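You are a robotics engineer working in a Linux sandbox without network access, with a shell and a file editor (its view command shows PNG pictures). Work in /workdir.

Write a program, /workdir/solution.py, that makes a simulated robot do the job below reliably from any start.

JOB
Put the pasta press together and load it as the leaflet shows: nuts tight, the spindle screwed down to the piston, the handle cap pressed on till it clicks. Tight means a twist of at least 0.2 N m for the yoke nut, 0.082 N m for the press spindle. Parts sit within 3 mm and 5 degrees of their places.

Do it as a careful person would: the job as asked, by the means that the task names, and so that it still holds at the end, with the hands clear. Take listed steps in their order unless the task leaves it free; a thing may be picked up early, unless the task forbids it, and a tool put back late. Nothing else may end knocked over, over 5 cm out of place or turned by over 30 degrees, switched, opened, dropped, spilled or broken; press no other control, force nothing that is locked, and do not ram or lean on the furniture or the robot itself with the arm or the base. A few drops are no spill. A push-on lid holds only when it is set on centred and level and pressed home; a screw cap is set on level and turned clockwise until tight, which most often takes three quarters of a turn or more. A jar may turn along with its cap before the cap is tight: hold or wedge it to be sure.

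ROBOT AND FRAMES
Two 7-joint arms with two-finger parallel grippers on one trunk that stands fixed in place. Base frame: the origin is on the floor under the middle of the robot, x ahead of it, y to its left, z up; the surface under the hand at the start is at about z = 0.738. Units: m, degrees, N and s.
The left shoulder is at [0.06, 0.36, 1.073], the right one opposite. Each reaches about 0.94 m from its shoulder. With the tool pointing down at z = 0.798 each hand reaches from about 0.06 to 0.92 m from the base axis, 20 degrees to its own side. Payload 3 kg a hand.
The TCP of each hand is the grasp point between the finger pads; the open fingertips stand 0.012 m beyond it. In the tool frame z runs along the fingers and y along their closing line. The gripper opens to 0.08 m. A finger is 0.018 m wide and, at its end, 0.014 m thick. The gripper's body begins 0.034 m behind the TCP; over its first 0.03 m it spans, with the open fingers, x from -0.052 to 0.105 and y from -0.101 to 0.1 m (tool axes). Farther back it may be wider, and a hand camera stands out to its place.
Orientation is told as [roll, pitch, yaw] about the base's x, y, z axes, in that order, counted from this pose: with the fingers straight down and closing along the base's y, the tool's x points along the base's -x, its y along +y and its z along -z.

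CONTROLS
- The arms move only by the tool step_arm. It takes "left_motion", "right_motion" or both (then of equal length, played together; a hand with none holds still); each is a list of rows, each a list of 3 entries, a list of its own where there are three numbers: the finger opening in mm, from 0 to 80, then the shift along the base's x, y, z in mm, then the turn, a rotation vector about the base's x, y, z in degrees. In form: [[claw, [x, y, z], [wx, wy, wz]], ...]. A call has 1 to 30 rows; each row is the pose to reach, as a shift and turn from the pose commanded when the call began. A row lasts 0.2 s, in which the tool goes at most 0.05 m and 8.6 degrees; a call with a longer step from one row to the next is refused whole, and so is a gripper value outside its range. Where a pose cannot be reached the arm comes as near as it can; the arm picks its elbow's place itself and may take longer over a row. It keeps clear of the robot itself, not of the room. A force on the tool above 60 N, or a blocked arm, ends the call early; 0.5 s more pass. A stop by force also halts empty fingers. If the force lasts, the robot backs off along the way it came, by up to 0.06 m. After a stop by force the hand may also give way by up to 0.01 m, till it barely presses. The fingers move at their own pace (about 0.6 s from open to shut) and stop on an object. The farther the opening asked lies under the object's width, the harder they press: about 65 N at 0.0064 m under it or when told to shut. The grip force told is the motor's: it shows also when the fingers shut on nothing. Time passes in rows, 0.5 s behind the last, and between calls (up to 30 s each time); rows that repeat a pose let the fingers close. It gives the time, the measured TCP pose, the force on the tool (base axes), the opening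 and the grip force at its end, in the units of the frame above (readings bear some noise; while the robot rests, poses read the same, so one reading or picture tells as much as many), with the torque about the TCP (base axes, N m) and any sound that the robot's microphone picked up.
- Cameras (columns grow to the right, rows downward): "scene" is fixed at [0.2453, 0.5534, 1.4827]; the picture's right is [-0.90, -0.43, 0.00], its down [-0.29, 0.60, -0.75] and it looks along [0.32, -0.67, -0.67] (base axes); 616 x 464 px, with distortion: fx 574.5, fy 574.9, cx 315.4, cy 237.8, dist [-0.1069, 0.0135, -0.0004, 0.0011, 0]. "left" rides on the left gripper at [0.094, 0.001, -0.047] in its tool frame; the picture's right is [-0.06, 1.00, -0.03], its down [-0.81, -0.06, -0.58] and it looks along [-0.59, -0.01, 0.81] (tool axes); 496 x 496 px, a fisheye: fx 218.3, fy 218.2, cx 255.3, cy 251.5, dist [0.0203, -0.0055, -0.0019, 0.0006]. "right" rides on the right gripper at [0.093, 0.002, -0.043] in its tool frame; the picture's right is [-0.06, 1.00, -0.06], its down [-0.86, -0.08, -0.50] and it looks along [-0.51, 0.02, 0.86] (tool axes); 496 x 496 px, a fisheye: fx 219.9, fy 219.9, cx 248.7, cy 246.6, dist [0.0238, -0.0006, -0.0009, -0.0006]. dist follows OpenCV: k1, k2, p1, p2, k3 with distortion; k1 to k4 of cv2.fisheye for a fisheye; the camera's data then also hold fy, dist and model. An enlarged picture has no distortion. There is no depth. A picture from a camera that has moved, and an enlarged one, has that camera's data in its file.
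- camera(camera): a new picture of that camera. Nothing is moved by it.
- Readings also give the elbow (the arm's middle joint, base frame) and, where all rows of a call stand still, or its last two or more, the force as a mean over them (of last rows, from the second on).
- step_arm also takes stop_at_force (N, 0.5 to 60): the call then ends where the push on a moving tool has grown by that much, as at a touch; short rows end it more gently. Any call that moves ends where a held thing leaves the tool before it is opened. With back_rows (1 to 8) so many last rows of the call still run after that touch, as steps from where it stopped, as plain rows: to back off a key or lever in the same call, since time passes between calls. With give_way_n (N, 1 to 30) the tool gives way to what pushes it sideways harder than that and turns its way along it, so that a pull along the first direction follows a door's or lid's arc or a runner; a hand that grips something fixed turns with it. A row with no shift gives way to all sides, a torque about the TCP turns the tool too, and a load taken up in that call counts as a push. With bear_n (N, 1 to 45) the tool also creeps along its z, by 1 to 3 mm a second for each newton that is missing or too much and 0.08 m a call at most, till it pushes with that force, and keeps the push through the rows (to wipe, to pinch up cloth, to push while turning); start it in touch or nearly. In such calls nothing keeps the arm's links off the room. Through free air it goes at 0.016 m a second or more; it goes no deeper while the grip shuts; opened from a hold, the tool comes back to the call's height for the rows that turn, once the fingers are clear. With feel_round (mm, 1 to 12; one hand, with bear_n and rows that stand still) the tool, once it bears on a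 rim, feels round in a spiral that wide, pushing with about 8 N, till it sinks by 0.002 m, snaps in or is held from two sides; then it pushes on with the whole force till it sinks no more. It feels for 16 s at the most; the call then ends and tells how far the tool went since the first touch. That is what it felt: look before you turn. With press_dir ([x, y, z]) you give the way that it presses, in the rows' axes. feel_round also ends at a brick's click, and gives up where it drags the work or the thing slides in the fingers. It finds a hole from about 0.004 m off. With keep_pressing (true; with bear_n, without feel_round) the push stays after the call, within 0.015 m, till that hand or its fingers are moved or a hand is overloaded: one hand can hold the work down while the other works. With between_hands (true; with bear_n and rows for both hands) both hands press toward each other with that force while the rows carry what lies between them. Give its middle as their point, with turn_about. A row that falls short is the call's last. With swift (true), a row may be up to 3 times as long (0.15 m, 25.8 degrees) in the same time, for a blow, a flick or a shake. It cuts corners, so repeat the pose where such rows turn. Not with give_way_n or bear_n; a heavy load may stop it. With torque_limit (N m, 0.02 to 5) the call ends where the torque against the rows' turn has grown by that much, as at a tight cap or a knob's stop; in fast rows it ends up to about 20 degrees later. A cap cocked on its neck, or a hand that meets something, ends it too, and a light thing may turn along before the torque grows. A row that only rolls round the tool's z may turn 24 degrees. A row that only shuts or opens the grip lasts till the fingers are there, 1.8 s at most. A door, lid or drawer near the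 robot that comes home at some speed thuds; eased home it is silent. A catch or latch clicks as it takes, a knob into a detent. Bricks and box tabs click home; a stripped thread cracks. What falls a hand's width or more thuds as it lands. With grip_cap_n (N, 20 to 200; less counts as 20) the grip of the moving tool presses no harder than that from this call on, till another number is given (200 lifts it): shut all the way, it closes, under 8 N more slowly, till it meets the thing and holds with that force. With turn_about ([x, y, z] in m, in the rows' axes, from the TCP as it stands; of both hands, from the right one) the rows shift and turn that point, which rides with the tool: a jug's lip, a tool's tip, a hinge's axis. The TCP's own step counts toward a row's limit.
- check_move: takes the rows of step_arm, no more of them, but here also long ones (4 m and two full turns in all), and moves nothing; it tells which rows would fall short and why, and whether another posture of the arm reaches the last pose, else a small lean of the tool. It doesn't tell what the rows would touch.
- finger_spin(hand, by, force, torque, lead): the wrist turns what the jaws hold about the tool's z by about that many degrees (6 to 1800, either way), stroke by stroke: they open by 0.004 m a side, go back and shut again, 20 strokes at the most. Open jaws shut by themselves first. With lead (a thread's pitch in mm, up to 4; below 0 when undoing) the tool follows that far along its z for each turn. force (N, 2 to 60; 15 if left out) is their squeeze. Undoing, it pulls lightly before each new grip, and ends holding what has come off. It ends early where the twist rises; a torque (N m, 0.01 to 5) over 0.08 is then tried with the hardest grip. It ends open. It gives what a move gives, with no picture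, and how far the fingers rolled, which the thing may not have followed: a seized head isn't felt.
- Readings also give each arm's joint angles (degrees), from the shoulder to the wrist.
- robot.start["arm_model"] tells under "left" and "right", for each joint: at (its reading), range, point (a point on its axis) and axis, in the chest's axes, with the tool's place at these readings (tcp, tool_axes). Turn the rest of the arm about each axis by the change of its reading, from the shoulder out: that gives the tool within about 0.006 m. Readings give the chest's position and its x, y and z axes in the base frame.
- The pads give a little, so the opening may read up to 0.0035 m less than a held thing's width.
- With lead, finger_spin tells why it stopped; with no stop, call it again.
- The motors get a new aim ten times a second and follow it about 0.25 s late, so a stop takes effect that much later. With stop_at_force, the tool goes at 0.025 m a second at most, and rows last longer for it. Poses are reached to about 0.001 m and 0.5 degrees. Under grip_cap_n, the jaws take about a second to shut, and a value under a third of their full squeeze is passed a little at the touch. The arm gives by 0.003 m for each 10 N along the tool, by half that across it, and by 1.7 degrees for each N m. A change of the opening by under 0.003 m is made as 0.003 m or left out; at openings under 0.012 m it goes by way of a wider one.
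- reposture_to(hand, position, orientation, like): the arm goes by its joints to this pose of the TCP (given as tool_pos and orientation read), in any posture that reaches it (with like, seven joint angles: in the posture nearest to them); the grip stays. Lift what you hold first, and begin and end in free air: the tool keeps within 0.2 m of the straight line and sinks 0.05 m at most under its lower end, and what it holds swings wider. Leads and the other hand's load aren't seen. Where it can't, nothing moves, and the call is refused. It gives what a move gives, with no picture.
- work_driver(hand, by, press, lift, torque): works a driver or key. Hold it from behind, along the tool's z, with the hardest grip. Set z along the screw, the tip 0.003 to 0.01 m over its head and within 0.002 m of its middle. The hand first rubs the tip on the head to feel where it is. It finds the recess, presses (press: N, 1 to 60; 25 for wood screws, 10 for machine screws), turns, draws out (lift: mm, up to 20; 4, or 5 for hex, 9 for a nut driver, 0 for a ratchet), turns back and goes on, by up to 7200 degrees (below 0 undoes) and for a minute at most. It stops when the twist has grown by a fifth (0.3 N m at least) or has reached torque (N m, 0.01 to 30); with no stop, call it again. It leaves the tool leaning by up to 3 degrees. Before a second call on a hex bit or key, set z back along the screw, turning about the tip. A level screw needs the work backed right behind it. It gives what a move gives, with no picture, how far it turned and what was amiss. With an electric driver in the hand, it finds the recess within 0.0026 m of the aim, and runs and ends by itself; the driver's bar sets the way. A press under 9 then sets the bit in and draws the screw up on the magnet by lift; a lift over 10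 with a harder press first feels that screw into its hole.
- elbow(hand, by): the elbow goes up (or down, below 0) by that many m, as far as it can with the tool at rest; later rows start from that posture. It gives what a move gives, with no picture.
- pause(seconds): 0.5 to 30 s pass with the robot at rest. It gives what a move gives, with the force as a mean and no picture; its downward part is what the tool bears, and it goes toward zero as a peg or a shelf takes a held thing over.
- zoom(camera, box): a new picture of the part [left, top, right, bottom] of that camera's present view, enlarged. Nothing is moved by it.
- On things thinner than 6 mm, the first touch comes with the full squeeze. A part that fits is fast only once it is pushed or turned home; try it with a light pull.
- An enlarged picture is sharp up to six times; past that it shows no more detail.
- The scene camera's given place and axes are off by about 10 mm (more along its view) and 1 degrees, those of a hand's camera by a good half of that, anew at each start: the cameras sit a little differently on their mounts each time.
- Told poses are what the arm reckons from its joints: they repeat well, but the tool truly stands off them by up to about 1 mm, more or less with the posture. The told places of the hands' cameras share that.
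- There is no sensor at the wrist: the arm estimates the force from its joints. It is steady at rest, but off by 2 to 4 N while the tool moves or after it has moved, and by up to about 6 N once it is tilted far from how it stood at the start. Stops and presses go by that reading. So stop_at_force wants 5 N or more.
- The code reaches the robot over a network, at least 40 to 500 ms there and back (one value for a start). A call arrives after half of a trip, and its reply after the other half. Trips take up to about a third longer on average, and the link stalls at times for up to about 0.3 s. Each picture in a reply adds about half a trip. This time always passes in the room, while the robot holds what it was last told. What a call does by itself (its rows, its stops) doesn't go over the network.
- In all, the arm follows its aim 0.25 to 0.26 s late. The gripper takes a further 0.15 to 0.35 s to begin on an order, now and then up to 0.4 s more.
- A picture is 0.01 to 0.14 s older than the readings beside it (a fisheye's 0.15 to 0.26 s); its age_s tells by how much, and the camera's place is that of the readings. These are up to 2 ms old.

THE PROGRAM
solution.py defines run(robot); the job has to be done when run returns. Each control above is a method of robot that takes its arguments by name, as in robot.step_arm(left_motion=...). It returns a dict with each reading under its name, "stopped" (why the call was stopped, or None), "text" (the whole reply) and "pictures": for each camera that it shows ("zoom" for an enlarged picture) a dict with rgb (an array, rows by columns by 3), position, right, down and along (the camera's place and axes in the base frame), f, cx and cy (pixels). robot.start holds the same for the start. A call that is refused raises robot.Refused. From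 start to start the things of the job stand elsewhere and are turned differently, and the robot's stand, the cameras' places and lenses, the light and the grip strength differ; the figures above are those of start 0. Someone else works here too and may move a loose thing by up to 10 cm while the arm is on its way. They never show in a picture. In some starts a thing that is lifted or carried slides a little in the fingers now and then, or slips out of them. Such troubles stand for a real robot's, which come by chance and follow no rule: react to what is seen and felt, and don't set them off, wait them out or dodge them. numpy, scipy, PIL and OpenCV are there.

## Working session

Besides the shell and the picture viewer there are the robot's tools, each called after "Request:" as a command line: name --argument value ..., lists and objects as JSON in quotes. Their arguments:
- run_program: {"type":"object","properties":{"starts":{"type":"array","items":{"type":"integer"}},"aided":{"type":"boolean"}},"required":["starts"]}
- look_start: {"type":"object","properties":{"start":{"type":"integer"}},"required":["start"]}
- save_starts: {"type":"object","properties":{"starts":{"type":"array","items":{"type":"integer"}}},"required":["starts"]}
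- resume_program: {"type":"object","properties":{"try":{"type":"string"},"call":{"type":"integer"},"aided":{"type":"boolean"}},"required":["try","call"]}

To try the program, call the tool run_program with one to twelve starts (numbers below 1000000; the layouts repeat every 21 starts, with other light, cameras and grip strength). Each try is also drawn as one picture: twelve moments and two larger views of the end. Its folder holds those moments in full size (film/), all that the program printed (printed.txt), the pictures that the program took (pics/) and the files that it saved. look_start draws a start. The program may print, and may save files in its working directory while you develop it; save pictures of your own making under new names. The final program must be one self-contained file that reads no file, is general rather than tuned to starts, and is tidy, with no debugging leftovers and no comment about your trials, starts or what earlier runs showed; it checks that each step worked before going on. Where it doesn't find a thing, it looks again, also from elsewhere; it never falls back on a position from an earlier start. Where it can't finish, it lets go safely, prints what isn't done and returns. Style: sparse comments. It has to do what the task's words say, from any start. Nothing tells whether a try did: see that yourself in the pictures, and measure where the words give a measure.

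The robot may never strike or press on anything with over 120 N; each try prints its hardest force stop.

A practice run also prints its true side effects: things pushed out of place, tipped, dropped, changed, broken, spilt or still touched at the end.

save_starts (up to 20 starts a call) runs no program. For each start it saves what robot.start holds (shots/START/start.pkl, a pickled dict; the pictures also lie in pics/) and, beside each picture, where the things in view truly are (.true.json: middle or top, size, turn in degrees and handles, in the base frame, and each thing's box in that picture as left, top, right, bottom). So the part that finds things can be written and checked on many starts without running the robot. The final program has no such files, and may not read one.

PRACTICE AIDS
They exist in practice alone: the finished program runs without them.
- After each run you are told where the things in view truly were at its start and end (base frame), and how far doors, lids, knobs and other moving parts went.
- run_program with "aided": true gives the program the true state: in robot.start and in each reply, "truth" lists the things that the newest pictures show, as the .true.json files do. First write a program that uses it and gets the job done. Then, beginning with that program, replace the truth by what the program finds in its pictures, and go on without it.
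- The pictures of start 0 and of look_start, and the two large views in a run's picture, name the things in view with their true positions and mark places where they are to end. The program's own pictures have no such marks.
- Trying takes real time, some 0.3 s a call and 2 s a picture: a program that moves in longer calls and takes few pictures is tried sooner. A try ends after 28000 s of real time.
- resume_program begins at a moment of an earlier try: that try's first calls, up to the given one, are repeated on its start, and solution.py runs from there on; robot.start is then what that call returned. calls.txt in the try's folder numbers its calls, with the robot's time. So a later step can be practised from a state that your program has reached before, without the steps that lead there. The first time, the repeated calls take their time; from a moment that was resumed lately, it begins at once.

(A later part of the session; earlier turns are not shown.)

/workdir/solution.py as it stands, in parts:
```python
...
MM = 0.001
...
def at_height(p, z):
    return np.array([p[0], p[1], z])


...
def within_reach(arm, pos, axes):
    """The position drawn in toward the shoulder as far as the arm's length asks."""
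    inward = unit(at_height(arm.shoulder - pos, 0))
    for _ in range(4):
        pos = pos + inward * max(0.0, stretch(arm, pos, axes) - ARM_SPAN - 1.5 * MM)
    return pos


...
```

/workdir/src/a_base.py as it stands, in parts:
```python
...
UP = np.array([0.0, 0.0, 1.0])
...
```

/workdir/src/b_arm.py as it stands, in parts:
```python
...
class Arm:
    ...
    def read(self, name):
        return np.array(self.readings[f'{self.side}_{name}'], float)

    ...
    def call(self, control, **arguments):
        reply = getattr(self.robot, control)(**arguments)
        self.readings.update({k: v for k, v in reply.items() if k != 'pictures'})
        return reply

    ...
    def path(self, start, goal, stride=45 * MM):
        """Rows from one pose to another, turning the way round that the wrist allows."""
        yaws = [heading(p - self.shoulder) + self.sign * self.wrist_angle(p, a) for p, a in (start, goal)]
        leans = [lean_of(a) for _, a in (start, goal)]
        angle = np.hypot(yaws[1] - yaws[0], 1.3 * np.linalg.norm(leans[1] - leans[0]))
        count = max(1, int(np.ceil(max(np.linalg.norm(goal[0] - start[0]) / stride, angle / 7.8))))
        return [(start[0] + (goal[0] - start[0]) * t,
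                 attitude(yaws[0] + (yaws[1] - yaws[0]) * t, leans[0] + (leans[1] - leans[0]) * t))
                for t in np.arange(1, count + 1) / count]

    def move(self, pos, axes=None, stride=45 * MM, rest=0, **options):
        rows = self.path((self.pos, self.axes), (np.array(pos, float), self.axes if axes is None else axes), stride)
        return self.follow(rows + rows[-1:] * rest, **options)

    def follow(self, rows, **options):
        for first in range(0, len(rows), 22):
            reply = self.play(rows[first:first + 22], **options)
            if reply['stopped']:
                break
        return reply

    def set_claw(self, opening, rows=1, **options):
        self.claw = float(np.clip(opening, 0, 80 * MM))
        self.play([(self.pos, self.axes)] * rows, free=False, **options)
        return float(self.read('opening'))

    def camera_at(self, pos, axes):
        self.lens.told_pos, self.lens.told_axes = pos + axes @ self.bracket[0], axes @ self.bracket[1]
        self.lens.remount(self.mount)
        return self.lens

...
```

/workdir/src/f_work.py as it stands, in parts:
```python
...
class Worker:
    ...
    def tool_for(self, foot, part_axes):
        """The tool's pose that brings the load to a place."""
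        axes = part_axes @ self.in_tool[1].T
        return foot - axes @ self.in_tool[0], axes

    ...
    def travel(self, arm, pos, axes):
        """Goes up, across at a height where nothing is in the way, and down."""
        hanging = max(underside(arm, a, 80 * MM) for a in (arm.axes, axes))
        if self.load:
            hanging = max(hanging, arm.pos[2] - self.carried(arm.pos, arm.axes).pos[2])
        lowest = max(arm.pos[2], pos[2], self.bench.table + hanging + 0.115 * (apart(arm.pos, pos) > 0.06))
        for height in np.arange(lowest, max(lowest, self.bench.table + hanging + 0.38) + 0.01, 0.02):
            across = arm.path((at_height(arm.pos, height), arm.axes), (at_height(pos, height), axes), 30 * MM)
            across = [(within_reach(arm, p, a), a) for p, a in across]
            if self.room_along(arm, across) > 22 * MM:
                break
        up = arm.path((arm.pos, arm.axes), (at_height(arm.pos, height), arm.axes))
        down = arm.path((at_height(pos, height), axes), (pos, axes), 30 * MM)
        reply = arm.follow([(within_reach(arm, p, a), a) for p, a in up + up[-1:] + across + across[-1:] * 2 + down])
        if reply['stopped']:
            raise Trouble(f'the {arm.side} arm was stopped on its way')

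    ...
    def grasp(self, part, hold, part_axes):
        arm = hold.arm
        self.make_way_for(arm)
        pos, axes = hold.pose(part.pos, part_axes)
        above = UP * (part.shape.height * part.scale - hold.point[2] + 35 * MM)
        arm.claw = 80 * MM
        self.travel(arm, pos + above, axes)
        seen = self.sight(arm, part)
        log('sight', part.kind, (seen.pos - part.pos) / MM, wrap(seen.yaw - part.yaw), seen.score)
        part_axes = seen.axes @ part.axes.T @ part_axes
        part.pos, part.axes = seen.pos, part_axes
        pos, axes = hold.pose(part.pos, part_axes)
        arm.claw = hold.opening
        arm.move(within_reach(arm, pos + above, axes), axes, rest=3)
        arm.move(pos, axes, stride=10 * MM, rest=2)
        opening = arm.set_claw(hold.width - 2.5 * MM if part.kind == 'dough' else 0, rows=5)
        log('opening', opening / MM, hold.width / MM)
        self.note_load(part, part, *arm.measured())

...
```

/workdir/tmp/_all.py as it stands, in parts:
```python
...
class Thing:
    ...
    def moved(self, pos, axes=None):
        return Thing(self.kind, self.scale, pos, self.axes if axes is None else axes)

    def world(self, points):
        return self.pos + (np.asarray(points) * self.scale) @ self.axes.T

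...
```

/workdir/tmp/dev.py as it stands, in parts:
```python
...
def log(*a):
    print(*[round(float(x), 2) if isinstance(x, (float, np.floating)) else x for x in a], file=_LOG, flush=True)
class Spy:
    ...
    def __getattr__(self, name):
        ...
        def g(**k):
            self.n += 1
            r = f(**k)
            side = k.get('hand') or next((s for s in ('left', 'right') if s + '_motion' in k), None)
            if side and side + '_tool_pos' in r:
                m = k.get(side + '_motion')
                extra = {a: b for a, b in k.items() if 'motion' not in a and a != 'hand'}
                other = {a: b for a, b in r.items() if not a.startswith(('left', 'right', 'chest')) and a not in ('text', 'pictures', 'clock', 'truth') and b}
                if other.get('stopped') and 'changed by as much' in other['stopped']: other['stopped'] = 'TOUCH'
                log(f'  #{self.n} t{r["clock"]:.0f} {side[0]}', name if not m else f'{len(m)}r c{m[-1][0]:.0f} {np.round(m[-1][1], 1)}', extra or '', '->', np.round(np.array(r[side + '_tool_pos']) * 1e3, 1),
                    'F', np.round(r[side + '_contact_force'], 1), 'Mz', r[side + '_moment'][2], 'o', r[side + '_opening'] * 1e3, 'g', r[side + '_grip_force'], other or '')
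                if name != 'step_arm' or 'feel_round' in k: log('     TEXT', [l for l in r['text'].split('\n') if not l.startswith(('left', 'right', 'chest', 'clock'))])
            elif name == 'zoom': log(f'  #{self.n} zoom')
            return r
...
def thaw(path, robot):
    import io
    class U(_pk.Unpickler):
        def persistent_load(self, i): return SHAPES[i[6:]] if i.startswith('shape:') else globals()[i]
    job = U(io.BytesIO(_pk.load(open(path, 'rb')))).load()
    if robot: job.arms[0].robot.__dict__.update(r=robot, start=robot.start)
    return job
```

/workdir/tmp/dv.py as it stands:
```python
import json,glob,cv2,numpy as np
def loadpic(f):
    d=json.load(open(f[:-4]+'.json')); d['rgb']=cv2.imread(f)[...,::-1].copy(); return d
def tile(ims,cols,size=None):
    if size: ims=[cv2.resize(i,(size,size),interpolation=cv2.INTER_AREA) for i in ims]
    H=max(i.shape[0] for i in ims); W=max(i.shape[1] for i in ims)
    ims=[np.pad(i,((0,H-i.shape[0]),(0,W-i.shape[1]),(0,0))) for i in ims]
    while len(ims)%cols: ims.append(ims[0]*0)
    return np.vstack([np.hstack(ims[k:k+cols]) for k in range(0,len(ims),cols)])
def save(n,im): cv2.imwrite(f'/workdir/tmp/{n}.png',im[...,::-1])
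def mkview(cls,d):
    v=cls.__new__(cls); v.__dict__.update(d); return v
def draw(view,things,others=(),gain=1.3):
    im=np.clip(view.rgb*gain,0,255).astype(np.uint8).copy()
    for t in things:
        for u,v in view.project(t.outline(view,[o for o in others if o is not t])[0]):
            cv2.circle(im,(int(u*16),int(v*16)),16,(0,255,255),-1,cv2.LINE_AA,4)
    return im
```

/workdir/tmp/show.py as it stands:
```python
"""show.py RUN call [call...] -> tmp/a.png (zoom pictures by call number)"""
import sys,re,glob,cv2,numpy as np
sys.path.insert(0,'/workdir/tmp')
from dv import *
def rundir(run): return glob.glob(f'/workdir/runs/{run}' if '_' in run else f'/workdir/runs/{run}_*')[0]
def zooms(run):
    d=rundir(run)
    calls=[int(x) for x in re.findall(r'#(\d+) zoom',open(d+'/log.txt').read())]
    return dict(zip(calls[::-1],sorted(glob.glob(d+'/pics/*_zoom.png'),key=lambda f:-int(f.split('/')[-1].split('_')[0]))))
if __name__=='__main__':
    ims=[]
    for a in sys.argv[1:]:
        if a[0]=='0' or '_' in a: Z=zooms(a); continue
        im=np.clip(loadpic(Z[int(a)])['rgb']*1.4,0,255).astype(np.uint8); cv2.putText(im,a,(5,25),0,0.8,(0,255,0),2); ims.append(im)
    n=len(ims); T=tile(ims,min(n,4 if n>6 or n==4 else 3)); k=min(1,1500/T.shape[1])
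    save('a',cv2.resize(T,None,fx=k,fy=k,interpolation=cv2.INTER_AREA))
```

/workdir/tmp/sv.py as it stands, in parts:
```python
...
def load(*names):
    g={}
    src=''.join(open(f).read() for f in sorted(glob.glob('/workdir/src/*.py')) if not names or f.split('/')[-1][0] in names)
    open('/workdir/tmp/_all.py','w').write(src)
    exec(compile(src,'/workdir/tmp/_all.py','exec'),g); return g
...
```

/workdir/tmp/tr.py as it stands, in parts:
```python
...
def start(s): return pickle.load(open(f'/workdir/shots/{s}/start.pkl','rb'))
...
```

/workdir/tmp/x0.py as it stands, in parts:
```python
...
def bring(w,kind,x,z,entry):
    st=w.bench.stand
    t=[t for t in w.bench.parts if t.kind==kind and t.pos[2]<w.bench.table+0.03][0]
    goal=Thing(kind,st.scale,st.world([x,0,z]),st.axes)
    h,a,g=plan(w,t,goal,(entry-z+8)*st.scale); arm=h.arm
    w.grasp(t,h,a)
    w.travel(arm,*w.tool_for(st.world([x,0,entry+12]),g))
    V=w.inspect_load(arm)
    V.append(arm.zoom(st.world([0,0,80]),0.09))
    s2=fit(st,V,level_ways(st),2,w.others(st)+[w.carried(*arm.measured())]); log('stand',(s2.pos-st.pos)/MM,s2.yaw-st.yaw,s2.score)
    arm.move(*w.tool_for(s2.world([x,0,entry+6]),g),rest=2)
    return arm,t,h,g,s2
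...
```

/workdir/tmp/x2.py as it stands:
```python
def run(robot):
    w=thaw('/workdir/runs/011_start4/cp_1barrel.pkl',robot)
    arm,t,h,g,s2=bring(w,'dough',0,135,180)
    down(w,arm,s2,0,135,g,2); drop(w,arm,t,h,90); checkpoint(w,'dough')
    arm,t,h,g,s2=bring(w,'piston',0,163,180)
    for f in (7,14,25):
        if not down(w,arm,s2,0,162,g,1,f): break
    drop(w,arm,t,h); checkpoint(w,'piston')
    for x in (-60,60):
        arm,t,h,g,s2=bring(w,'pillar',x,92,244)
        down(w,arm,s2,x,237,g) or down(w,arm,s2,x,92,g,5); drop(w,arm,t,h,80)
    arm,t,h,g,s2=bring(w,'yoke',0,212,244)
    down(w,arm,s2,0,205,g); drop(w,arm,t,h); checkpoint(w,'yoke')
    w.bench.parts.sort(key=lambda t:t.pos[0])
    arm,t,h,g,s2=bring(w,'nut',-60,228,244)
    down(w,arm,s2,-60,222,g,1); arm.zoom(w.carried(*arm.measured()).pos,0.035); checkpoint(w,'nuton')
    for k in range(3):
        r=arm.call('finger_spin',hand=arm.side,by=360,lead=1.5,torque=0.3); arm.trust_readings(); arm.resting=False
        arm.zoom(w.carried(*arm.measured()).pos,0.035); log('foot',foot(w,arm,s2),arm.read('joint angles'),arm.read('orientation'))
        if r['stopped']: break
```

```bash
cd /workdir && python - <<'EOF'
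s=open('/workdir/src/f_work.py').read()
s=s.replace("""        opening = arm.set_claw(hold.width - 2.5 * MM if part.kind == 'dough' else 0, rows=5)
""","""        opening = arm.pinch_softly(hold.width) if part.kind == 'dough' else arm.set_claw(0, rows=5)
""")
s=s.replace("""        up = arm.path((arm.pos, arm.axes), (at_height(arm.pos, height), arm.axes))
        down = arm.path((at_height(pos, height), axes), (pos, axes), 30 * MM)
        reply = arm.follow([(within_reach(arm, p, a), a) for p, a in up + up[-1:] + across + across[-1:] * 2 + down])
""","""        up = arm.path((arm.pos, arm.axes), (at_height(arm.pos, height), arm.axes), stride)
        down = arm.path((at_height(pos, height), axes), (pos, axes), stride)
        reply = arm.follow([(within_reach(arm, p, a), a) for p, a in up + across + across[-1:] + down])
""")
s=s.replace("(at_height(pos, height), axes), 30 * MM)\n            across","(at_height(pos, height), axes), stride)\n            across")
s=s.replace("        hanging = max(underside","        stride = (45 if not self.load else 15 if self.load.kind == 'dough' else 35) * MM\n        hanging = max(underside")
open('/workdir/src/f_work.py','w').write(s)
s=open('/workdir/src/b_arm.py').read()
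s=s.replace("""        count = max(1, int(np.ceil(max(np.linalg.norm(goal[0] - start[0]) / stride, angle / 7.8))))
""","""        count = max(1, int(np.ceil(max(np.linalg.norm(goal[0] - start[0]) / stride, angle / 7.8))))
        pace = np.r_[0.3, 0.7, np.ones(count - 2), 0.7, 0.3] if count > 1 and stride > 5 * MM else np.ones(count)
""").replace("for t in np.arange(1, count + 1) / count]","for t in np.cumsum(pace) / count]")
s=s.replace('''    def camera_at(''','''    def pinch_softly(self, width):
        """Closes on a soft thing with a force that holds it and leaves no dent."""
        aim = width - 4 * MM
        for _ in range(5):
            opening = self.set_claw(aim, rows=5)
            lack = 5.6 - float(self.read('grip_force'))
            if abs(lack) < 0.7:
                break
            self.set_claw(aim + 6 * MM, rows=2)
            aim -= np.clip(lack / 1.6, -2.5, 2.5) * MM
        return opening

    def camera_at(''')
open('/workdir/src/b_arm.py','w').write(s)
EOF
cat src/*.py tmp/dev.py tmp/x0.py tmp/x2.py > solution.py
```

```text
(no output)
```

Request:
resume_program --try "011_start4" --call 117

```text
start 4: the program crashed; ended at 278 s after 60 calls; force stops 0; side effects: press dough broken; picture: runs/013_start4/film.png
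truly, at the start (base frame, m): bronze die middle [0.556, -0.15, 0.745], turned 106.0 degrees; press barrel middle [0.639, -0.226, 0.785], turned 109.0 degrees; roll of stiff dough middle [0.667, 0.124, 0.771], turned -93.0 degrees; press piston middle [0.577, -0.085, 0.756], turned 50.0 degrees; press pillar middle [0.823, -0.198, 0.812], turned -21.0 degrees; press pillar middle [0.836, -0.283, 0.812], turned 77.0 degrees; press yoke middle [0.724, -0.351, 0.75], turned -108.0 degrees; press handle middle [0.818, 0.143, 0.745], turned 1.0 degrees; yoke nut middle [0.469, -0.335, 0.745], turned 102.0 degrees; yoke nut middle [0.878, -0.39, 0.745], turned -128.0 degrees; press spindle middle [0.801, -0.315, 0.808], turned -70.0 degrees; handle cap middle [0.615, 0.128, 0.747], turned 128.0 degrees
truly, at the end (base frame, m): press barrel middle [0.73, -0.121, 0.862], turned 89.0 degrees; roll of stiff dough middle [0.668, 0.124, 0.771], turned -92.0 degrees; press piston middle [0.729, -0.121, 0.842], turned 89.0 degrees; press pillar middle [0.823, -0.198, 0.812], turned -21.0 degrees; press pillar middle [0.838, -0.283, 0.812], turned 81.0 degrees; press yoke middle [0.724, -0.351, 0.75], turned -108.0 degrees; press handle middle [0.818, 0.143, 0.745], turned 1.0 degrees; yoke nut middle [0.469, -0.335, 0.745], turned 102.0 degrees; yoke nut middle [0.878, -0.39, 0.745], turned -128.0 degrees; press spindle middle [0.801, -0.315, 0.808], turned -70.0 degrees; handle cap middle [0.615, 0.128, 0.747], turned 128.0 degrees; peg board middle [0.827, -0.27, 0.758], turned -95.0 degrees; pasta press leaflet middle [1.007, -0.144, 0.873], turned -95.0 degrees
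Traceback (most recent call last):
  File "solution.py", line 1158, in run
    arm,t,h,g,s2=bring(w,'pillar',x,92,244)
                 ~~~~~^^^^^^^^^^^^^^^^^^^^^
  File "solution.py", line 1132, in bring
    w.travel(arm,*w.tool_for(st.world([x,0,entry+12]),g))
    ~~~~~~~~^^^^^^^^^^^^^^^^^^^^^^^^^^^^^^^^^^^^^^^^^^^^^
  File "solution.py", line 1026, in travel
    raise Trouble(f'the {arm.side} arm was stopped on its way')
<run_path>.Trouble: the right arm was stopped on its way
```

```bash
cd /workdir && W=420 tmp/lg 013 | grep -v " c80 "
```

```text
PLAN dough 9.22 right 0 85.0 40.24
sight dough [0.28 2.16 0. ] 0.0 0.58
 #122 t187 r 4r c52 [0.5 2.3 0. ] -> [667.2 126.4 839.4] F [-0.6 -2. 0.8] Mz -0.02 o 52.9 g 0.0 
 #123 t189 r 9r c52 [-0. -0.1 -42.1] -> [668. 125.7 796.9] F [-0.4 -0.6 1.1] Mz 0.09 o 52.9 g 0.0 
 #124 t190 r 5r c32 [0. 0. 0.] -> [667.5 126.4 797.7] F [-1. -2.6 2.3] Mz 0.01 o 25.9 g 15.2 {'stopped': 'stopped in row 2 (right hand): the held thing left the tool; the commanded pose is now the measured one', 'stopped in row 2 (right hand)': 'the held thing left the tool; the commanded pose is now the measured one'}
 #125 t192 r 2r c38 [0. 0. 0.] -> [667.5 126.4 797.7] F [-0.2 -1.4 0.7] Mz 0.05 o 38.5 g 0.1 
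 #126 t193 r 5r c35 [0. 0. 0.] -> [667.5 126.4 797.7] F [0. -1.4 0.7] Mz 0.04 o 34.4 g 0.1 
 #127 t194 r 2r c41 [0. 0. 0.] -> [667.6 126.4 797.7] F [-0.2 -1.5 0.8] Mz 0.07 o 40.3 g 0.0 
 #128 t196 r 5r c32 [0. 0. 0.] -> [667.5 126.4 797.7] F [-0.1 -1.4 0.6] Mz 0.04 o 32.6 g 0.6 
 #129 t198 r 2r c38 [0. 0. 0.] -> [667.5 126.4 797.7] F [-0.3 -1.5 0.7] Mz 0.05 o 38.5 g 0.0 
 #130 t200 r 5r c30 [0. 0. 0.] -> [667.6 126.4 797.8] F [0.3 -1.2 0.8] Mz 0.04 o 30.0 g 2.4 
 #131 t201 r 2r c36 [0. 0. 0.] -> [667.6 126.4 797.8] F [-0.1 -1.3 0.6] Mz 0.05 o 36.3 g 0.1 
 #132 t202 r 5r c28 [0. 0. 0.] -> [667.7 126.5 798.2] F [-0.6 -1.9 2.4] Mz 0.06 o 22.6 g 19.7 {'stopped': 'stopped in row 4 (right hand): the held thing left the tool; the commanded pose is now the measured one', 'stopped in row 4 (right hand)': 'the held thing left the tool; the commanded pose is now the measured one'}
 #133 t203 r 2r c34 [0. 0. 0.] -> [667.7 126.4 798.2] F [0.2 -1.5 -0.2] Mz 0.04 o 33.7 g 0.1 
opening 22.6 36.3
 #134 t209 r 22r c34 [3.7 -14.5 263.4] -> [671.1 112.3 1061.2] F [-0.9 -0.3 -1.2] Mz 0.14 o 33.7 g 0.1 
 #135 t214 r 22r c34 [58.8 -232.4 -39.8] -> [730.4 -120.5 1021.7] F [-0.9 -1.4 0.8] Mz 0.11 o 33.7 g 0.0 
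 #136 t215 r 4r c34 [-0.1 0.1 -40. ] -> [730.3 -120.9 981.1] F [-0.5 -0.8 0.1] Mz 0.17 o 33.7 g 0.1 
in hand dough [-1.81 0.09 -0.28] [-0. -0.29 0. ] 0.13
stand [-0.06 0.24 0. ] -0.14 0.51
 #142 t219 r 3r c34 [-1.2 -0.6 -5.9] -> [728.9 -121.1 975.4] F [-0.9 -0.2 -0.3] Mz 0.02 o 33.7 g 0.0 
 #143 t224 r 22r c34 [0. 0. -42.8] S7 -> [729.1 -121.5 932.7] F [0.6 -2.1 0.8] Mz 0.19 o 33.7 g 0.0 
 #144 t226 r 5r c34 [0. 0. -5.8] S7 -> [729.3 -121.4 927. ] F [0.5 -1.3 0.9] Mz 0.11 o 33.7 g 0.0 
foot [-0.44 -0.5 135.1 ]
 #145 t227 r 3r c52 [0. 0. 0.] -> [729.3 -121.4 927. ] F [0.6 -1.2 1. ] Mz 0.12 o 52.9 g 0.1 
 #146 t229 r 7r c52 [0. 0. 40.] -> [729. -121.2 967.2] F [0.4 -1.3 0. ] Mz -0.11 o 52.9 g 0.0 
SEEN dough [-0.2 -0.42 90. ] 0.0
CHECKPOINT dough call 149
PLAN piston 8.68 right 0 5.0 40.24
sight piston [0.81 0.56 0. ] 0.0 0.53
 #154 t239 r 4r c55 [0.8 0.5 -0. ] -> [578.3 -83.7 809.1] F [-1.1 -2.5 1.5] Mz 0.03 o 54.8 g 0.0 
 #155 t242 r 8r c55 [-0.1 -0. -39.3] -> [577.5 -84.2 769.6] F [-1. -1. 0.5] Mz 0.02 o 54.8 g 0.0 
 #156 t244 r 5r c0 [0. 0. 0.] -> [577.5 -84.2 769.7] F [-1. -1. 0.7] Mz 0.02 o 38.1 g 43.9 
opening 38.1 39.17
 #157 t249 r 21r c0 [151.9 -36.8 183.6] -> [729.9 -120.7 953.1] F [0.2 -0.8 0.4] Mz 0.22 o 38.1 g 44.1 
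in hand piston [0.2 -0.3 -0.24] [0. 0.35 0. ] 0.58
stand [-0.35 0.34 0. ] -0.11 0.45
 #163 t253 r 3r c0 [-0.6 0.6 -6. ] -> [728.8 -119.7 947.3] F [-0.4 -1.1 0.4] Mz 0.11 o 38.1 g 43.9 
 #164 t258 r 22r c0 [0. -0.1 -22. ] S7 -> [729.3 -120. 925.5] F [-0.6 0.2 2.3] Mz 0.03 o 38.1 g 44.0 
 #165 t259 r 3r c0 [0. -0. -1.] S7 -> [729.2 -120.1 924. ] F [-0.1 0.4 1.1] Mz 0.02 o 38.1 g 43.6 
foot [-0.1 -0.31 161.76]
 #166 t260 r 3r c55 [0. 0. 0.] -> [729.2 -120.1 924.1] F [-0.1 0.4 1.6] Mz 0.01 o 55.1 g 0.1 
 #167 t262 r 7r c55 [0. 0. 40.] -> [728.8 -120.3 964.1] F [-0.9 -0.5 -0.1] Mz 0.03 o 55.1 g 0.1 
SEEN piston [0.21 0.08 157.82] 0.16
CHECKPOINT piston call 169
PLAN pillar 13.72 right 0 60.0 60.24
sight pillar [-0.2 0.34 0. ] 0.0 0.54
 #174 t272 r 4r c33 [-0.3 0.3 0. ] -> [836.6 -280.8 909.5] F [0.3 -1.4 -0.2] Mz 0.22 o 34.0 g 0.0 
 #175 t274 r 9r c33 [0. -0.1 -42.1] -> [837. -281. 867.2] F [-0.3 -0.2 0.9] Mz 0.08 o 34.0 g 0.0 
 #176 t276 r 5r c0 [0. 0. 0.] -> [837. -281. 867.3] F [0. -0.3 0.8] Mz 0.06 o 16.3 g 43.8 
opening 16.3 17.2
 #177 t278 r 19r c0 [-112.1 104.7 233.5] -> [837. -281.5 956.9] F [-1.5 -1.5 -0.4] Mz 0.08 o 0.0 g 34.2 {'stopped': 'stopped in row 4 (right hand): the held thing left the tool; the commanded pose is now the measured one', 'stopped in row 4 (right hand)': 'the held thing left the tool; the commanded pose is now the measured one'}
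```

```bash
cd /workdir && cat > solution.py <<'EOF'
import numpy as np
def run(robot):
    def go(c,dz=0,n=3):
        r=robot.step_arm(right_motion=[[c,[0,0,dz*(k+1)/n],[0,0,0]] for k in range(n)])
        return (round(r['right_opening']*1e3,1),r['right_grip_force'])+(('STOP',) if r['stopped'] else ())
    def wait(t):
        r=robot.pause(seconds=t); return (round(r['right_opening']*1e3,1),r['right_grip_force'])
    def dough():
        t=[t for t in robot.camera(camera='right')['truth'] if 'dough' in t['name']][0]
        return t['centre'][2],t['size'][0],t['tilt']
    print(dough())
    for c in (35,34.2,33.8,33.5,33.2,32.9,32.6,32.3,32,31.5,31,30.5,30):
        go(c+3.2)
        a=go(c); print(c,a,wait(1),wait(1),end=' ')
        if a[1]>9: break
        print('up',go(c,6,6),dough(),wait(8),dough(),go(c,-6,6),go(44))
EOF
```

```text
(no output)
```

Request:
resume_program --try "013_start4" --call 123 --aided true

```text
start 4: the program ran to its end; ended at 377 s after 95 calls; force stops 0; side effects: press dough broken; press dough is still touched; picture: runs/014_start4/film.png
truly, at the start (base frame, m): bronze die middle [0.556, -0.15, 0.745], turned 106.0 degrees; press barrel middle [0.639, -0.226, 0.785], turned 109.0 degrees; roll of stiff dough middle [0.667, 0.124, 0.771], turned -93.0 degrees; press piston middle [0.577, -0.085, 0.756], turned 50.0 degrees; press pillar middle [0.823, -0.198, 0.812], turned -21.0 degrees; press pillar middle [0.836, -0.283, 0.812], turned 77.0 degrees; press yoke middle [0.724, -0.351, 0.75], turned -108.0 degrees; press handle middle [0.818, 0.143, 0.745], turned 1.0 degrees; yoke nut middle [0.469, -0.335, 0.745], turned 102.0 degrees; yoke nut middle [0.878, -0.39, 0.745], turned -128.0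 degrees; press spindle middle [0.801, -0.315, 0.808], turned -70.0 degrees; handle cap middle [0.615, 0.128, 0.747], turned 128.0 degrees
truly, at the end (base frame, m): press barrel middle [0.731, -0.121, 0.862], turned 89.0 degrees; roll of stiff dough middle [0.669, 0.122, 0.771], turned -85.0 degrees; press piston middle [0.577, -0.085, 0.756], turned 50.0 degrees; press pillar middle [0.823, -0.198, 0.812], turned -21.0 degrees; press pillar middle [0.836, -0.283, 0.812], turned 77.0 degrees; press yoke middle [0.724, -0.351, 0.75], turned -108.0 degrees; press handle middle [0.818, 0.143, 0.745], turned 1.0 degrees; yoke nut middle [0.469, -0.335, 0.745], turned 102.0 degrees; yoke nut middle [0.878, -0.39, 0.745], turned -128.0 degrees; press spindle middle [0.801, -0.315, 0.808], turned -70.0 degrees; handle cap middle [0.615, 0.128, 0.747], turned 128.0 degrees; sauce pot lid middle [0.65, 0.205, 0.752], turned -99.0 degrees; hard cheese cube middle [0.802, 0.231, 0.757], turned -115.0 degrees; sauce pot middle [0.624, 0.294, 0.759], turned -144.0 degrees; hard cheese cube middle [0.827, 0.279, 0.757], turned -123.0 degrees; cheese board middle [0.827, 0.279, 0.742], turned -117.0 degrees
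(0.771, 0.036, 0)
35 (35.2, 0.6) (35.2, 0.3) (34.8, 0.8) up (34.8, 0.9) (0.771, 0.036, 0) (34.8, 1.0) (0.771, 0.036, 0) (35.2, 0.6) (44.0, 0.1)
34.2 (34.4, 1.6, 'STOP') (34.4, 1.6) (34.4, 1.2) up (34.4, 1.7) (0.777, 0.036, 0) (34.4, 1.3) (0.775, 0.036, 0) (34.4, 1.7) (44.4, 0.0)
33.8 (33.7, 1.7, 'STOP') (33.7, 2.0) (33.7, 1.7) up (33.7, 2.2) (0.777, 0.036, 0) (33.7, 2.1) (0.776, 0.036, 0) (33.7, 1.5) (43.7, 0.0)
33.5 (32.2, 3.7, 'STOP') (32.2, 3.6) (32.2, 3.3) up (32.2, 3.4) (0.777, 0.036, 0) (32.2, 3.4) (0.776, 0.036, 0) (32.2, 3.1) (44.0, 0.1)
33.2 (33.7, 1.6) (33.7, 2.1) (33.7, 2.3) up (33.7, 1.8) (0.776, 0.036, 0) (33.7, 1.7) (0.777, 0.036, 0) (33.7, 1.9) (43.7, 0.1)
32.9 (32.6, 2.8, 'STOP') (32.6, 2.6) (32.6, 3.1) up (32.6, 3.3) (0.777, 0.036, 0) (32.6, 3.5) (0.777, 0.036, 0) (32.6, 2.9) (43.7, 0.1)
32.6 (32.6, 2.4, 'STOP') (32.6, 3.1) (32.6, 2.0) up (32.6, 2.9) (0.777, 0.036, 0) (32.6, 2.7) (0.777, 0.036, 0) (32.6, 2.3) (43.7, 0.1)
32.3 (32.6, 2.7) (32.6, 3.0) (32.6, 3.0) up (32.6, 3.0) (0.777, 0.036, 0) (32.6, 2.6) (0.777, 0.036, 0) (32.6, 2.5) (43.7, 0.0)
32 (31.1, 5.1, 'STOP') (31.1, 5.3) (31.1, 4.7) up (31.1, 5.0) (0.777, 0.036, 0) (31.1, 4.2) (0.777, 0.036, 0) (31.1, 4.6) (44.0, 0.0)
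31.5 (25.5, 15.3, 'STOP') (31.4, 2.1) (31.4, 2.0)
```

```bash
cd /workdir && cat > solution.py <<'EOF'
import numpy as np
def run(robot):
    def go(cs,**k):
        r=robot.step_arm(right_motion=[[c,[0,0,0],[0,0,0]] for c in cs],**k)
        return f"{r['right_opening']*1e3:.1f}/{r['right_grip_force']}"+('S'+r['stopped'][15] if r['stopped'] else '')
    for name,pre,cs,k in (('near33',37,[33]*3,{}),('near33one',37,[33],{}),('wide33',50,[33]*3,{}),('cap33',37,[33]*3,{'grip_cap_n':5}),('cap32.4',37,[32.4]*3,{'grip_cap_n':5}),('cap31.8',37,[31.8]*3,{'grip_cap_n':5}),('cap31.2',37,[31.2]*3,{'grip_cap_n':5}),('cap30',37,[30]*3,{'grip_cap_n':5})):
        out=[]
        for i in range(10):
            go([pre]*2,**k); out.append(go(cs,**k))
        print(name,*out)
EOF
```

```text
(no output)
```

Request:
resume_program --try "013_start4" --call 123

```text
start 4: the program ran to its end; ended at 406 s after 160 calls; force stops 0; side effects: press dough broken; press dough is still touched; picture: runs/015_start4/film.png
truly, at the start (base frame, m): bronze die middle [0.556, -0.15, 0.745], turned 106.0 degrees; press barrel middle [0.639, -0.226, 0.785], turned 109.0 degrees; roll of stiff dough middle [0.667, 0.124, 0.771], turned -93.0 degrees; press piston middle [0.577, -0.085, 0.756], turned 50.0 degrees; press pillar middle [0.823, -0.198, 0.812], turned -21.0 degrees; press pillar middle [0.836, -0.283, 0.812], turned 77.0 degrees; press yoke middle [0.724, -0.351, 0.75], turned -108.0 degrees; press handle middle [0.818, 0.143, 0.745], turned 1.0 degrees; yoke nut middle [0.469, -0.335, 0.745], turned 102.0 degrees; yoke nut middle [0.878, -0.39, 0.745], turned -128.0 degrees; press spindle middle [0.801, -0.315, 0.808], turned -70.0 degrees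; handle cap middle [0.615, 0.128, 0.747], turned 128.0 degrees
truly, at the end (base frame, m): press barrel middle [0.731, -0.121, 0.862], turned 89.0 degrees; roll of stiff dough middle [0.672, 0.124, 0.771], turned -84.0 degrees; press piston middle [0.577, -0.085, 0.756], turned 50.0 degrees; press pillar middle [0.823, -0.198, 0.812], turned -21.0 degrees; press pillar middle [0.836, -0.283, 0.812], turned 77.0 degrees; press yoke middle [0.724, -0.351, 0.75], turned -108.0 degrees; press handle middle [0.818, 0.143, 0.745], turned 1.0 degrees; yoke nut middle [0.469, -0.335, 0.745], turned 102.0 degrees; yoke nut middle [0.878, -0.39, 0.745], turned -128.0 degrees; press spindle middle [0.801, -0.315, 0.808], turned -70.0 degrees; handle cap middle [0.615, 0.128, 0.747], turned 128.0 degrees; sauce pot lid middle [0.65, 0.205, 0.752], turned -99.0 degrees; hard cheese cube middle [0.802, 0.231, 0.757], turned -115.0 degrees; sauce pot middle [0.624, 0.294, 0.759], turned -144.0 degrees; hard cheese cube middle [0.827, 0.279, 0.757], turned -123.0 degrees; cheese board middle [0.827, 0.279, 0.742], turned -117.0 degrees
near33 33.3/2.3 31.8/4.0S2 33.3/2.0 31.8/3.9S2 33.3/1.9 32.2/3.0S2 32.2/3.1S3 31.8/4.1S3 33.3/2.2 31.8/3.4S3
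near33one 33.3/1.9 31.8/3.3S1 33.3/2.5 32.6/2.9S1 33.3/2.8 31.8/4.0S1 33.3/2.1 32.2/3.1S1 31.8/4.0S1 33.3/2.5
wide33 31.8/4.1S3 33.3/2.7 31.8/3.8S2 33.3/2.5 31.8/3.2S3 33.3/1.8 32.6/2.8S3 33.3/2.6 31.8/3.9S3 33.3/2.2
cap33 31.8/3.9S2 33.3/2.3 31.8/3.8S3 33.3/2.0 32.6/3.3S3 32.9/2.4S3 33.7/1.7 32.9/2.5S3 33.7/2.2 32.9/2.1S3
cap32.4 32.6/3.1 26.3/16.1S3 32.9/0.1 32.9/0.0 32.9/0.1 32.9/0.1 32.9/0.0 32.9/0.1 32.9/0.1 32.9/0.1
cap31.8 32.2/1.3 32.9/0.0 32.9/0.0 32.9/0.1 32.9/0.1 32.9/0.0 32.9/0.1 32.9/0.0 32.9/0.1 31.8/2.2
cap31.2 32.9/0.2 32.9/0.1 32.9/0.1 32.9/0.0 32.9/0.1 32.9/0.0 32.9/0.1 32.9/0.2 32.9/0.1 32.9/0.0
cap30 30.3/1.9 28.9/3.7S3 30.3/1.8 28.9/4.0S3 30.3/1.6 27.8/5.1S3 30.3/1.7 30.3/1.9 29.2/2.7S3 30.3/1.7
```

```bash
cd /workdir
python - <<'EOF'
s=open('/workdir/src/b_arm.py').read()
a=s.index("    def pinch_softly"); b=s.index("    def camera_at(")
s=s[:a]+'''    def squeeze(self):
        """The grip force as a mean of several readings."""
        forces = [self.read('grip_force')]
        for _ in range(3):
            self.call('pause', seconds=0.5)
            forces.append(self.read('grip_force'))
        return float(np.mean(forces))

    def pinch_softly(self, width):
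        """Feels for an opening that holds a soft thing; much under its width the jaws would crush it."""
        aim = width - 1.5 * MM
        for attempt in range(24):
            self.set_claw(aim + 4.5 * MM, rows=2)
            opening = self.set_claw(aim, rows=4)
            force = self.squeeze()
            if force > 3.1 - 0.1 * max(0, attempt - 10):
                break
            if opening > aim - 0.2 * MM:
                aim -= np.clip(0.7 * (2.0 - force), -0.5, 0.9) * MM
        self.claw = min(aim, opening + 1.0 * MM)
        return opening

'''+s[b:]
open('/workdir/src/b_arm.py','w').write(s)
s=open('/workdir/tmp/x0.py').read()
s=s.replace("""    w.grasp(t,h,a)
    w.travel(arm,*w.tool_for(st.world([x,0,entry+12]),g))
""","""    for k in range(3):
        w.grasp(t,h,a)
        r=arm.move(arm.pos+0.06*UP,stride=6*MM)
        if not r['stopped']: break
        w.load=None
    w.travel(arm,*w.tool_for(st.world([x,0,entry+12]),g))
""")
open('/workdir/tmp/x0.py','w').write(s)
s=open('/workdir/tmp/dev.py').read()
s=s.replace("('left', 'right', 'chest')) and a not","('left', 'right', 'chest', 'stopped in')) and a not")
s=s.replace("                if other.get('stopped') and 'changed","                if other.get('stopped') and 'left the tool' in other['stopped']: other['stopped'] = 'LEFT row' + other['stopped'][14:17]\n                if other.get('stopped') and 'changed")
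open('/workdir/tmp/dev.py','w').write(s)
EOF
cat src/*.py tmp/dev.py tmp/x0.py tmp/x2.py > solution.py
```

```text
(no output)
```

Request:
resume_program --try "011_start4" --call 117

```text
start 4: the program ran to its end; ended at 519 s after 154 calls; force stops 0; side effects: the hand isn't clear of press nut0; picture: runs/016_start4/film.png
truly, at the start (base frame, m): bronze die middle [0.556, -0.15, 0.745], turned 106.0 degrees; press barrel middle [0.639, -0.226, 0.785], turned 109.0 degrees; roll of stiff dough middle [0.667, 0.124, 0.771], turned -93.0 degrees; press piston middle [0.577, -0.085, 0.756], turned 50.0 degrees; press pillar middle [0.823, -0.198, 0.812], turned -21.0 degrees; press pillar middle [0.836, -0.283, 0.812], turned 77.0 degrees; press yoke middle [0.724, -0.351, 0.75], turned -108.0 degrees; press handle middle [0.818, 0.143, 0.745], turned 1.0 degrees; yoke nut middle [0.469, -0.335, 0.745], turned 102.0 degrees; yoke nut middle [0.878, -0.39, 0.745], turned -128.0 degrees; press spindle middle [0.801, -0.315, 0.808], turned -70.0 degrees; handle cap middle [0.615, 0.128, 0.747], turned 128.0 degrees
truly, at the end (base frame, m): press barrel middle [0.731, -0.121, 0.862], turned 89.0 degrees; roll of stiff dough middle [0.732, -0.12, 0.857], turned -137.0 degrees; press piston middle [0.731, -0.121, 0.922], turned 75.0 degrees; press pillar middle [0.735, -0.064, 0.877], turned -85.0 degrees; press pillar middle [0.724, -0.177, 0.877], turned 83.0 degrees; press yoke middle [0.73, -0.121, 0.953], turned -95.0 degrees; press handle middle [0.818, 0.143, 0.745], turned 1.0 degrees; yoke nut middle [0.725, -0.178, 0.969], turned 146.0 degrees; yoke nut middle [0.878, -0.39, 0.745], turned -128.0 degrees; press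 spindle middle [0.801, -0.315, 0.808], turned -70.0 degrees; handle cap middle [0.615, 0.128, 0.747], turned 128.0 degrees; peg board middle [0.827, -0.27, 0.758], turned -95.0 degrees; pasta press leaflet middle [1.007, -0.144, 0.873], turned -95.0 degrees
```

```bash
cd /workdir && W=620 tmp/lg 016 | grep -E "S[0-9]|^[a-zA-Z]|LEFT|TEXT|spin|heard| 4r c3[0-9] .0. 0. 0"
```

```text
PLAN dough 9.22 right 0 85.0 40.24
sight dough [0.28 2.16 0. ] 0.0 0.58
 #125 t192 r 4r c35 [0. 0. 0.] -> [667.6 126.2 797.2] F [0.1 -2.6 0.3] Mz 0.04 o 35.2 g 0.9 
 #130 t199 r 4r c34 [0. 0. 0.] -> [667.7 126.2 797.2] F [0.3 -2.7 0.4] Mz 0.06 o 34.4 g 0.9 
 #135 t205 r 4r c33 [0. 0. 0.] -> [667.7 126.2 797.3] F [0.4 -2.5 0.3] Mz 0.07 o 33.7 g 1.7 
 #140 t211 r 4r c33 [0. 0. 0.] -> [667.7 126.2 797.4] F [0.4 -2.3 0.2] Mz 0.06 o 32.2 g 3.2 {'stopped': 'LEFT row 3 '}
opening 32.2 36.3
in hand dough [0.32 -0.15 -0.08] [0. 0.29 -0. ] 0.29
stand [0.05 0.26 0. ] -0.01 0.5
 #153 t237 r 22r c33 [-0. -0.1 -42.9] S7 -> [729.7 -120.6 931.7] F [0.9 -0.9 0.4] Mz 0.06 o 32.2 g 2.8 
 #154 t238 r 5r c33 [-0. -0. -5.8] S7 -> [729.9 -120.2 926.4] F [1.5 -0.6 0.1] Mz 0.09 o 32.2 g 3.3 
foot [-0.31 0.19 135.11]
SEEN dough [-0.03 0.16 90. ] 0.0
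CHECKPOINT dough call 158
PLAN piston 8.68 right 0 5.0 40.24
sight piston [1. 0.36 0. ] 0.0 0.54
opening 38.1 39.17
in hand piston [0.49 -0.56 0.2 ] [0. 0.25 0. ] 0.55
stand [0.18 0.13 0. ] -0.14 0.47
 #173 t269 r 22r c0 [-0. 0.1 -22. ] S7 -> [729.9 -120.1 939.5] F [-0.4 -0.7 1.2] Mz 0.2 o 37.7 g 42.2 TOUCH
foot [-0.11 -0.63 177.64]
 #174 t272 r 17r c0 [-0.6 0.2 -14.9] S14 -> [729.5 -120.2 939.5] F [-1.3 -1.2 0.9] Mz 0.22 o 37.7 g 42.2 TOUCH
foot [-0.29 -0.27 177.64]
 #175 t276 r 17r c0 [-0.2 0.3 -14.9] S25 -> [730.2 -119.6 936.9] F [-5.7 -2.1 20.3] Mz 0.14 o 37.7 g 42.0 
foot [0.52 -1.15 174.92]
SEEN piston [0.63 -1.38 175.74] 0.4
CHECKPOINT piston call 179
PLAN pillar 13.72 right 0 60.0 60.24
sight pillar [0.23 0.54 0. ] 0.0 0.52
opening 16.3 17.2
in hand pillar [0.96 -0.11 -0.36] [0. 0.25 -0. ] 0.55
stand [0.58 0.61 0. ] 0.3 0.53
 #195 t308 r 11r c0 [-0. 0.1 -12.4] S7 -> [726.2 -176. 1082.4] F [0. -0.2 -1.9] Mz 0.16 o 15.9 g 44.0 
foot [-60.75 0.12 237.13]
 #196 t313 r 22r c0 [0. 0. -108.8] S7 -> [726.5 -175.3 973.5] F [0.2 -1.7 -0.1] Mz 0.13 o 15.9 g 44.3 
 #197 t315 r 8r c0 [0. 0. -29.7] S7 -> [726.1 -175.6 943.8] F [-0.6 -0.7 -0.9] Mz 0.21 o 15.9 g 43.8 
foot [-60.34 0.26 92.05]
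SEEN pillar [-59.58 -0.45 80.15] 0.29
PLAN pillar 14.88 right 0 130.0 70.24
sight pillar [-1.02 1.36 0. ] 0.0 0.52
opening 16.3 17.2
in hand pillar [1.04 0.06 -0.48] [-0. 0.28 -0. ] 0.44
stand [0.25 0.78 0. ] 0.09 0.51
 #218 t348 r 11r c0 [-0.1 -0.1 -12.4] S7 -> [734.7 -61.5 1082.8] F [0.4 -1.1 0. ] Mz 0.09 o 16.3 g 44.7 
foot [59.96 0.23 237.26]
 #219 t353 r 22r c0 [0. 0. -108.8] S7 -> [735.3 -61.4 974.2] F [-1.9 -0.7 -1.6] Mz -0.11 o 16.3 g 44.1 
 #220 t356 r 8r c0 [0. 0. -29.7] S7 -> [735.2 -61.5 943.4] F [0.1 -1.2 0.1] Mz 0.16 o 16.3 g 44.4 
foot [60. -0.29 91.34]
SEEN pillar [60.8 -0.52 79.62] 0.48
PLAN yoke 18.45 right 0 71.91 85.24
sight yoke [-0.03 1.11 0. ] -0.04 0.49
opening 34.4 34.39
in hand yoke [0.08 0.09 -0.68] [0. -0.07 0. ] 0.37
stand [0.55 0.57 0. ] 0.1 0.56
 #240 t391 r 22r c0 [-0.1 0. -32.5] S7 -> [726.7 -161.7 957.8] F [-0.6 -0.5 -3.1] Mz 0.19 o 34.4 g 44.0 
 #241 t392 r 9r c0 [-0. 0. -10.4] S7 -> [726.9 -161.5 955.3] F [0.2 -1.1 -0.1] Mz 0.23 o 34.4 g 44.5 TOUCH
foot [0.86 -0.07 212.99]
SEEN yoke [1.49 -0.6 212.66] 0.52
CHECKPOINT yoke call 245
PLAN nut 7.35 right 0 35.0 80.24
sight nut [1.01 0.52 0. ] 0.0 0.58
opening 25.9 28.66
in hand nut [-0.38 -0.11 0.01] [-0. -0.19 0. ] 0.43
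stand [0.46 0.36 0. ] 0.2 0.57
 #260 t425 r 22r c0 [0.1 -0. -21.7] S7 -> [725.2 -176. 980.6] F [-1.4 0.7 1.3] Mz 0.23 o 25.9 g 44.0 TOUCH
foot [-59.15 0.2 237.91]
CHECKPOINT nuton call 262
 #263 t455 r finger_spin {'by': 360, 'lead': 1.5, 'torque': 0.3} -> [724.8 -177. 979.5] F [0.4 -2.7 1.4] Mz 0.21 o 41.1 g 0.1 {'fingers rolled': 360.0, 'strokes': 4}
 TEXT ['fingers rolled: 360.0', 'strokes: 4']
foot [-60.27 0.56 236.76] [2.5 30.6 15.9 90.1 -10.1 60.8 -58.4] [-0.2 0.8 79.7]
 #266 t486 r finger_spin {'by': 360, 'lead': 1.5, 'torque': 0.3} -> [725. -176.9 978.3] F [-0.8 -1.3 1.3] Mz 0.07 o 41.1 g 0.1 {'fingers rolled': 360.0, 'strokes': 4}
 TEXT ['fingers rolled: 360.0', 'strokes: 4']
foot [-60.23 0.26 235.5 ] [2.7 30.5 15.7 90.5 -10.1 60.2 -58.1] [-0.5 0.7 79.4]
 #269 t518 r finger_spin {'by': 360, 'lead': 1.5, 'torque': 0.3} -> [724.9 -176.3 976.9] F [0.4 -0.1 0.6] Mz 0.03 o 41.1 g 0.2 {'fingers rolled': 360.0, 'strokes': 4}
 TEXT ['fingers rolled: 360.0', 'strokes: 4']
foot [-59.75 0.26 234.04] [3.2 30.4 15.3 90.8 -10.6 59.6 -57.1] [-1.1 1.1 78.9]
```

```bash
cd /workdir && grep zoom runs/016_start4/log.txt | tr -d '\n' | sed 's/ zoom //g'; python tmp/show.py 016 149 158 169 179 245 256 261 271
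```

```text
  #121 #149 #150 #151 #158 #161 #169 #170 #171 #179 #183 #191 #192 #193 #202 #206 #214 #215 #216 #224 #228 #236 #237 #238 #245 #248 #256 #257 #258 #262 #265 #268 #271 zoomTraceback (most recent call last):
  File "/workdir/tmp/show.py", line 14, in <module>
    im=np.clip(loadpic(Z[int(a)])['rgb']*1.4,0,255).astype(np.uint8); cv2.putText(im,a,(5,25),0,0.8,(0,255,0),2); ims.append(im)
                       ~^^^^^^^^
KeyError: 261
```

```bash
cd /workdir && python tmp/show.py 016 149 158 169 179 245 256 262 271
```

```text
(no output)
```

View /workdir/tmp/a.png

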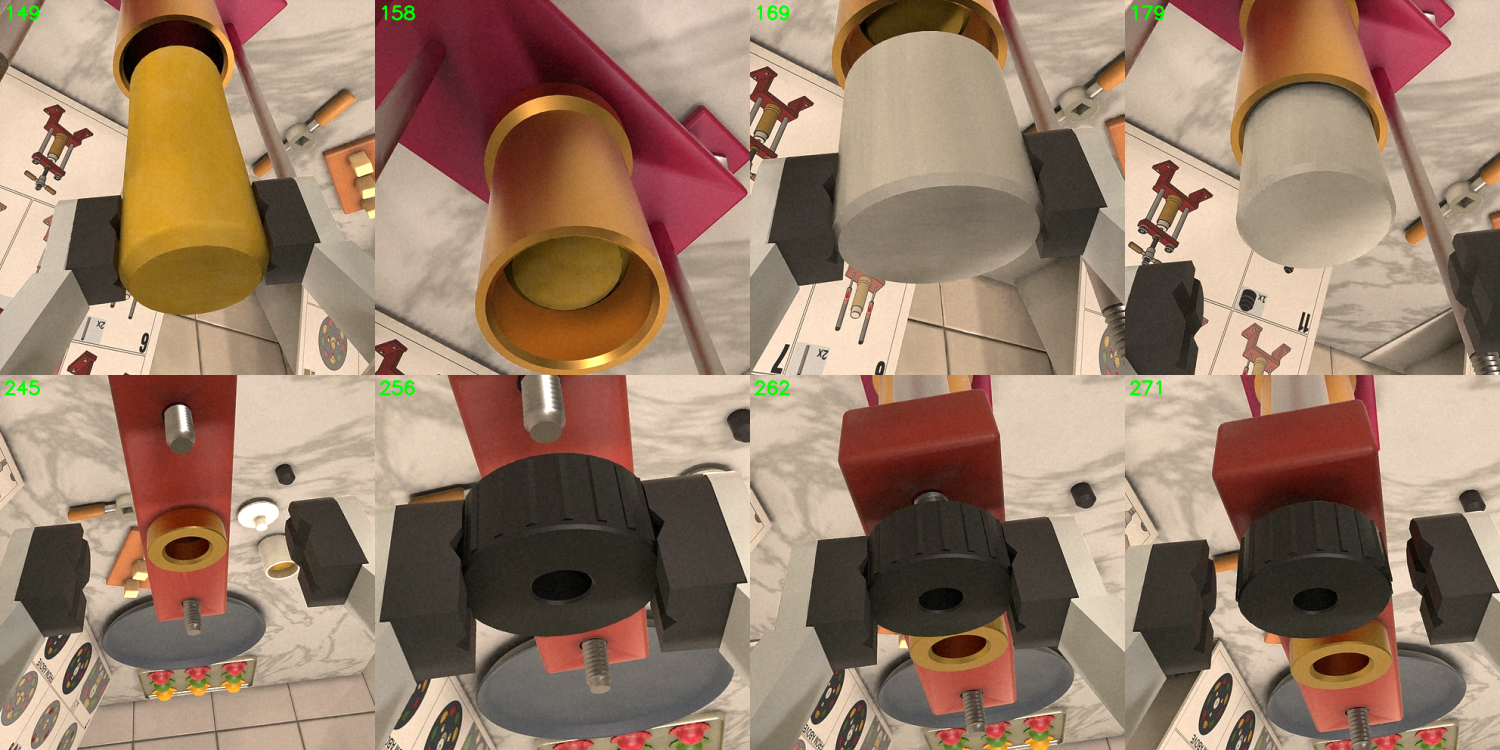

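```bash
cd /workdir && cat > tmp/x3.py <<'EOF'
def tru(arm,*names):
    T=arm.call('camera',camera=arm.side).get('truth',[])
    log('TRUTH',[(t['name'][-6:],t['centre'],t['yaw'],t['tilt']) for t in T if any(n in t['name'] for n in names)])
def run(robot):
    w=thaw('/workdir/runs/016_start4/cp_dough.pkl',robot)
    arm,t,h,g,s2=bring(w,'piston',0,163,180)
    for d in ((0,0),(0.8,0),(0,-0.8),(-0.8,0),(0,0.8),(1,-1),(1.6,0),(0,-1.6),(0,0)):
        s3=s2.moved(s2.pos+np.r_[d,0]*MM)
        arm.move(*w.tool_for(s3.world([0,0,184]),g),stride=3*MM,rest=2,free=False)
        log('TRY',d); down(w,arm,s3,0,168,g,1,7); tru(arm,'piston','barrel','dough')
EOF
cat src/*.py tmp/dev.py tmp/x0.py tmp/x3.py > solution.py
```

```text
(no output)
```

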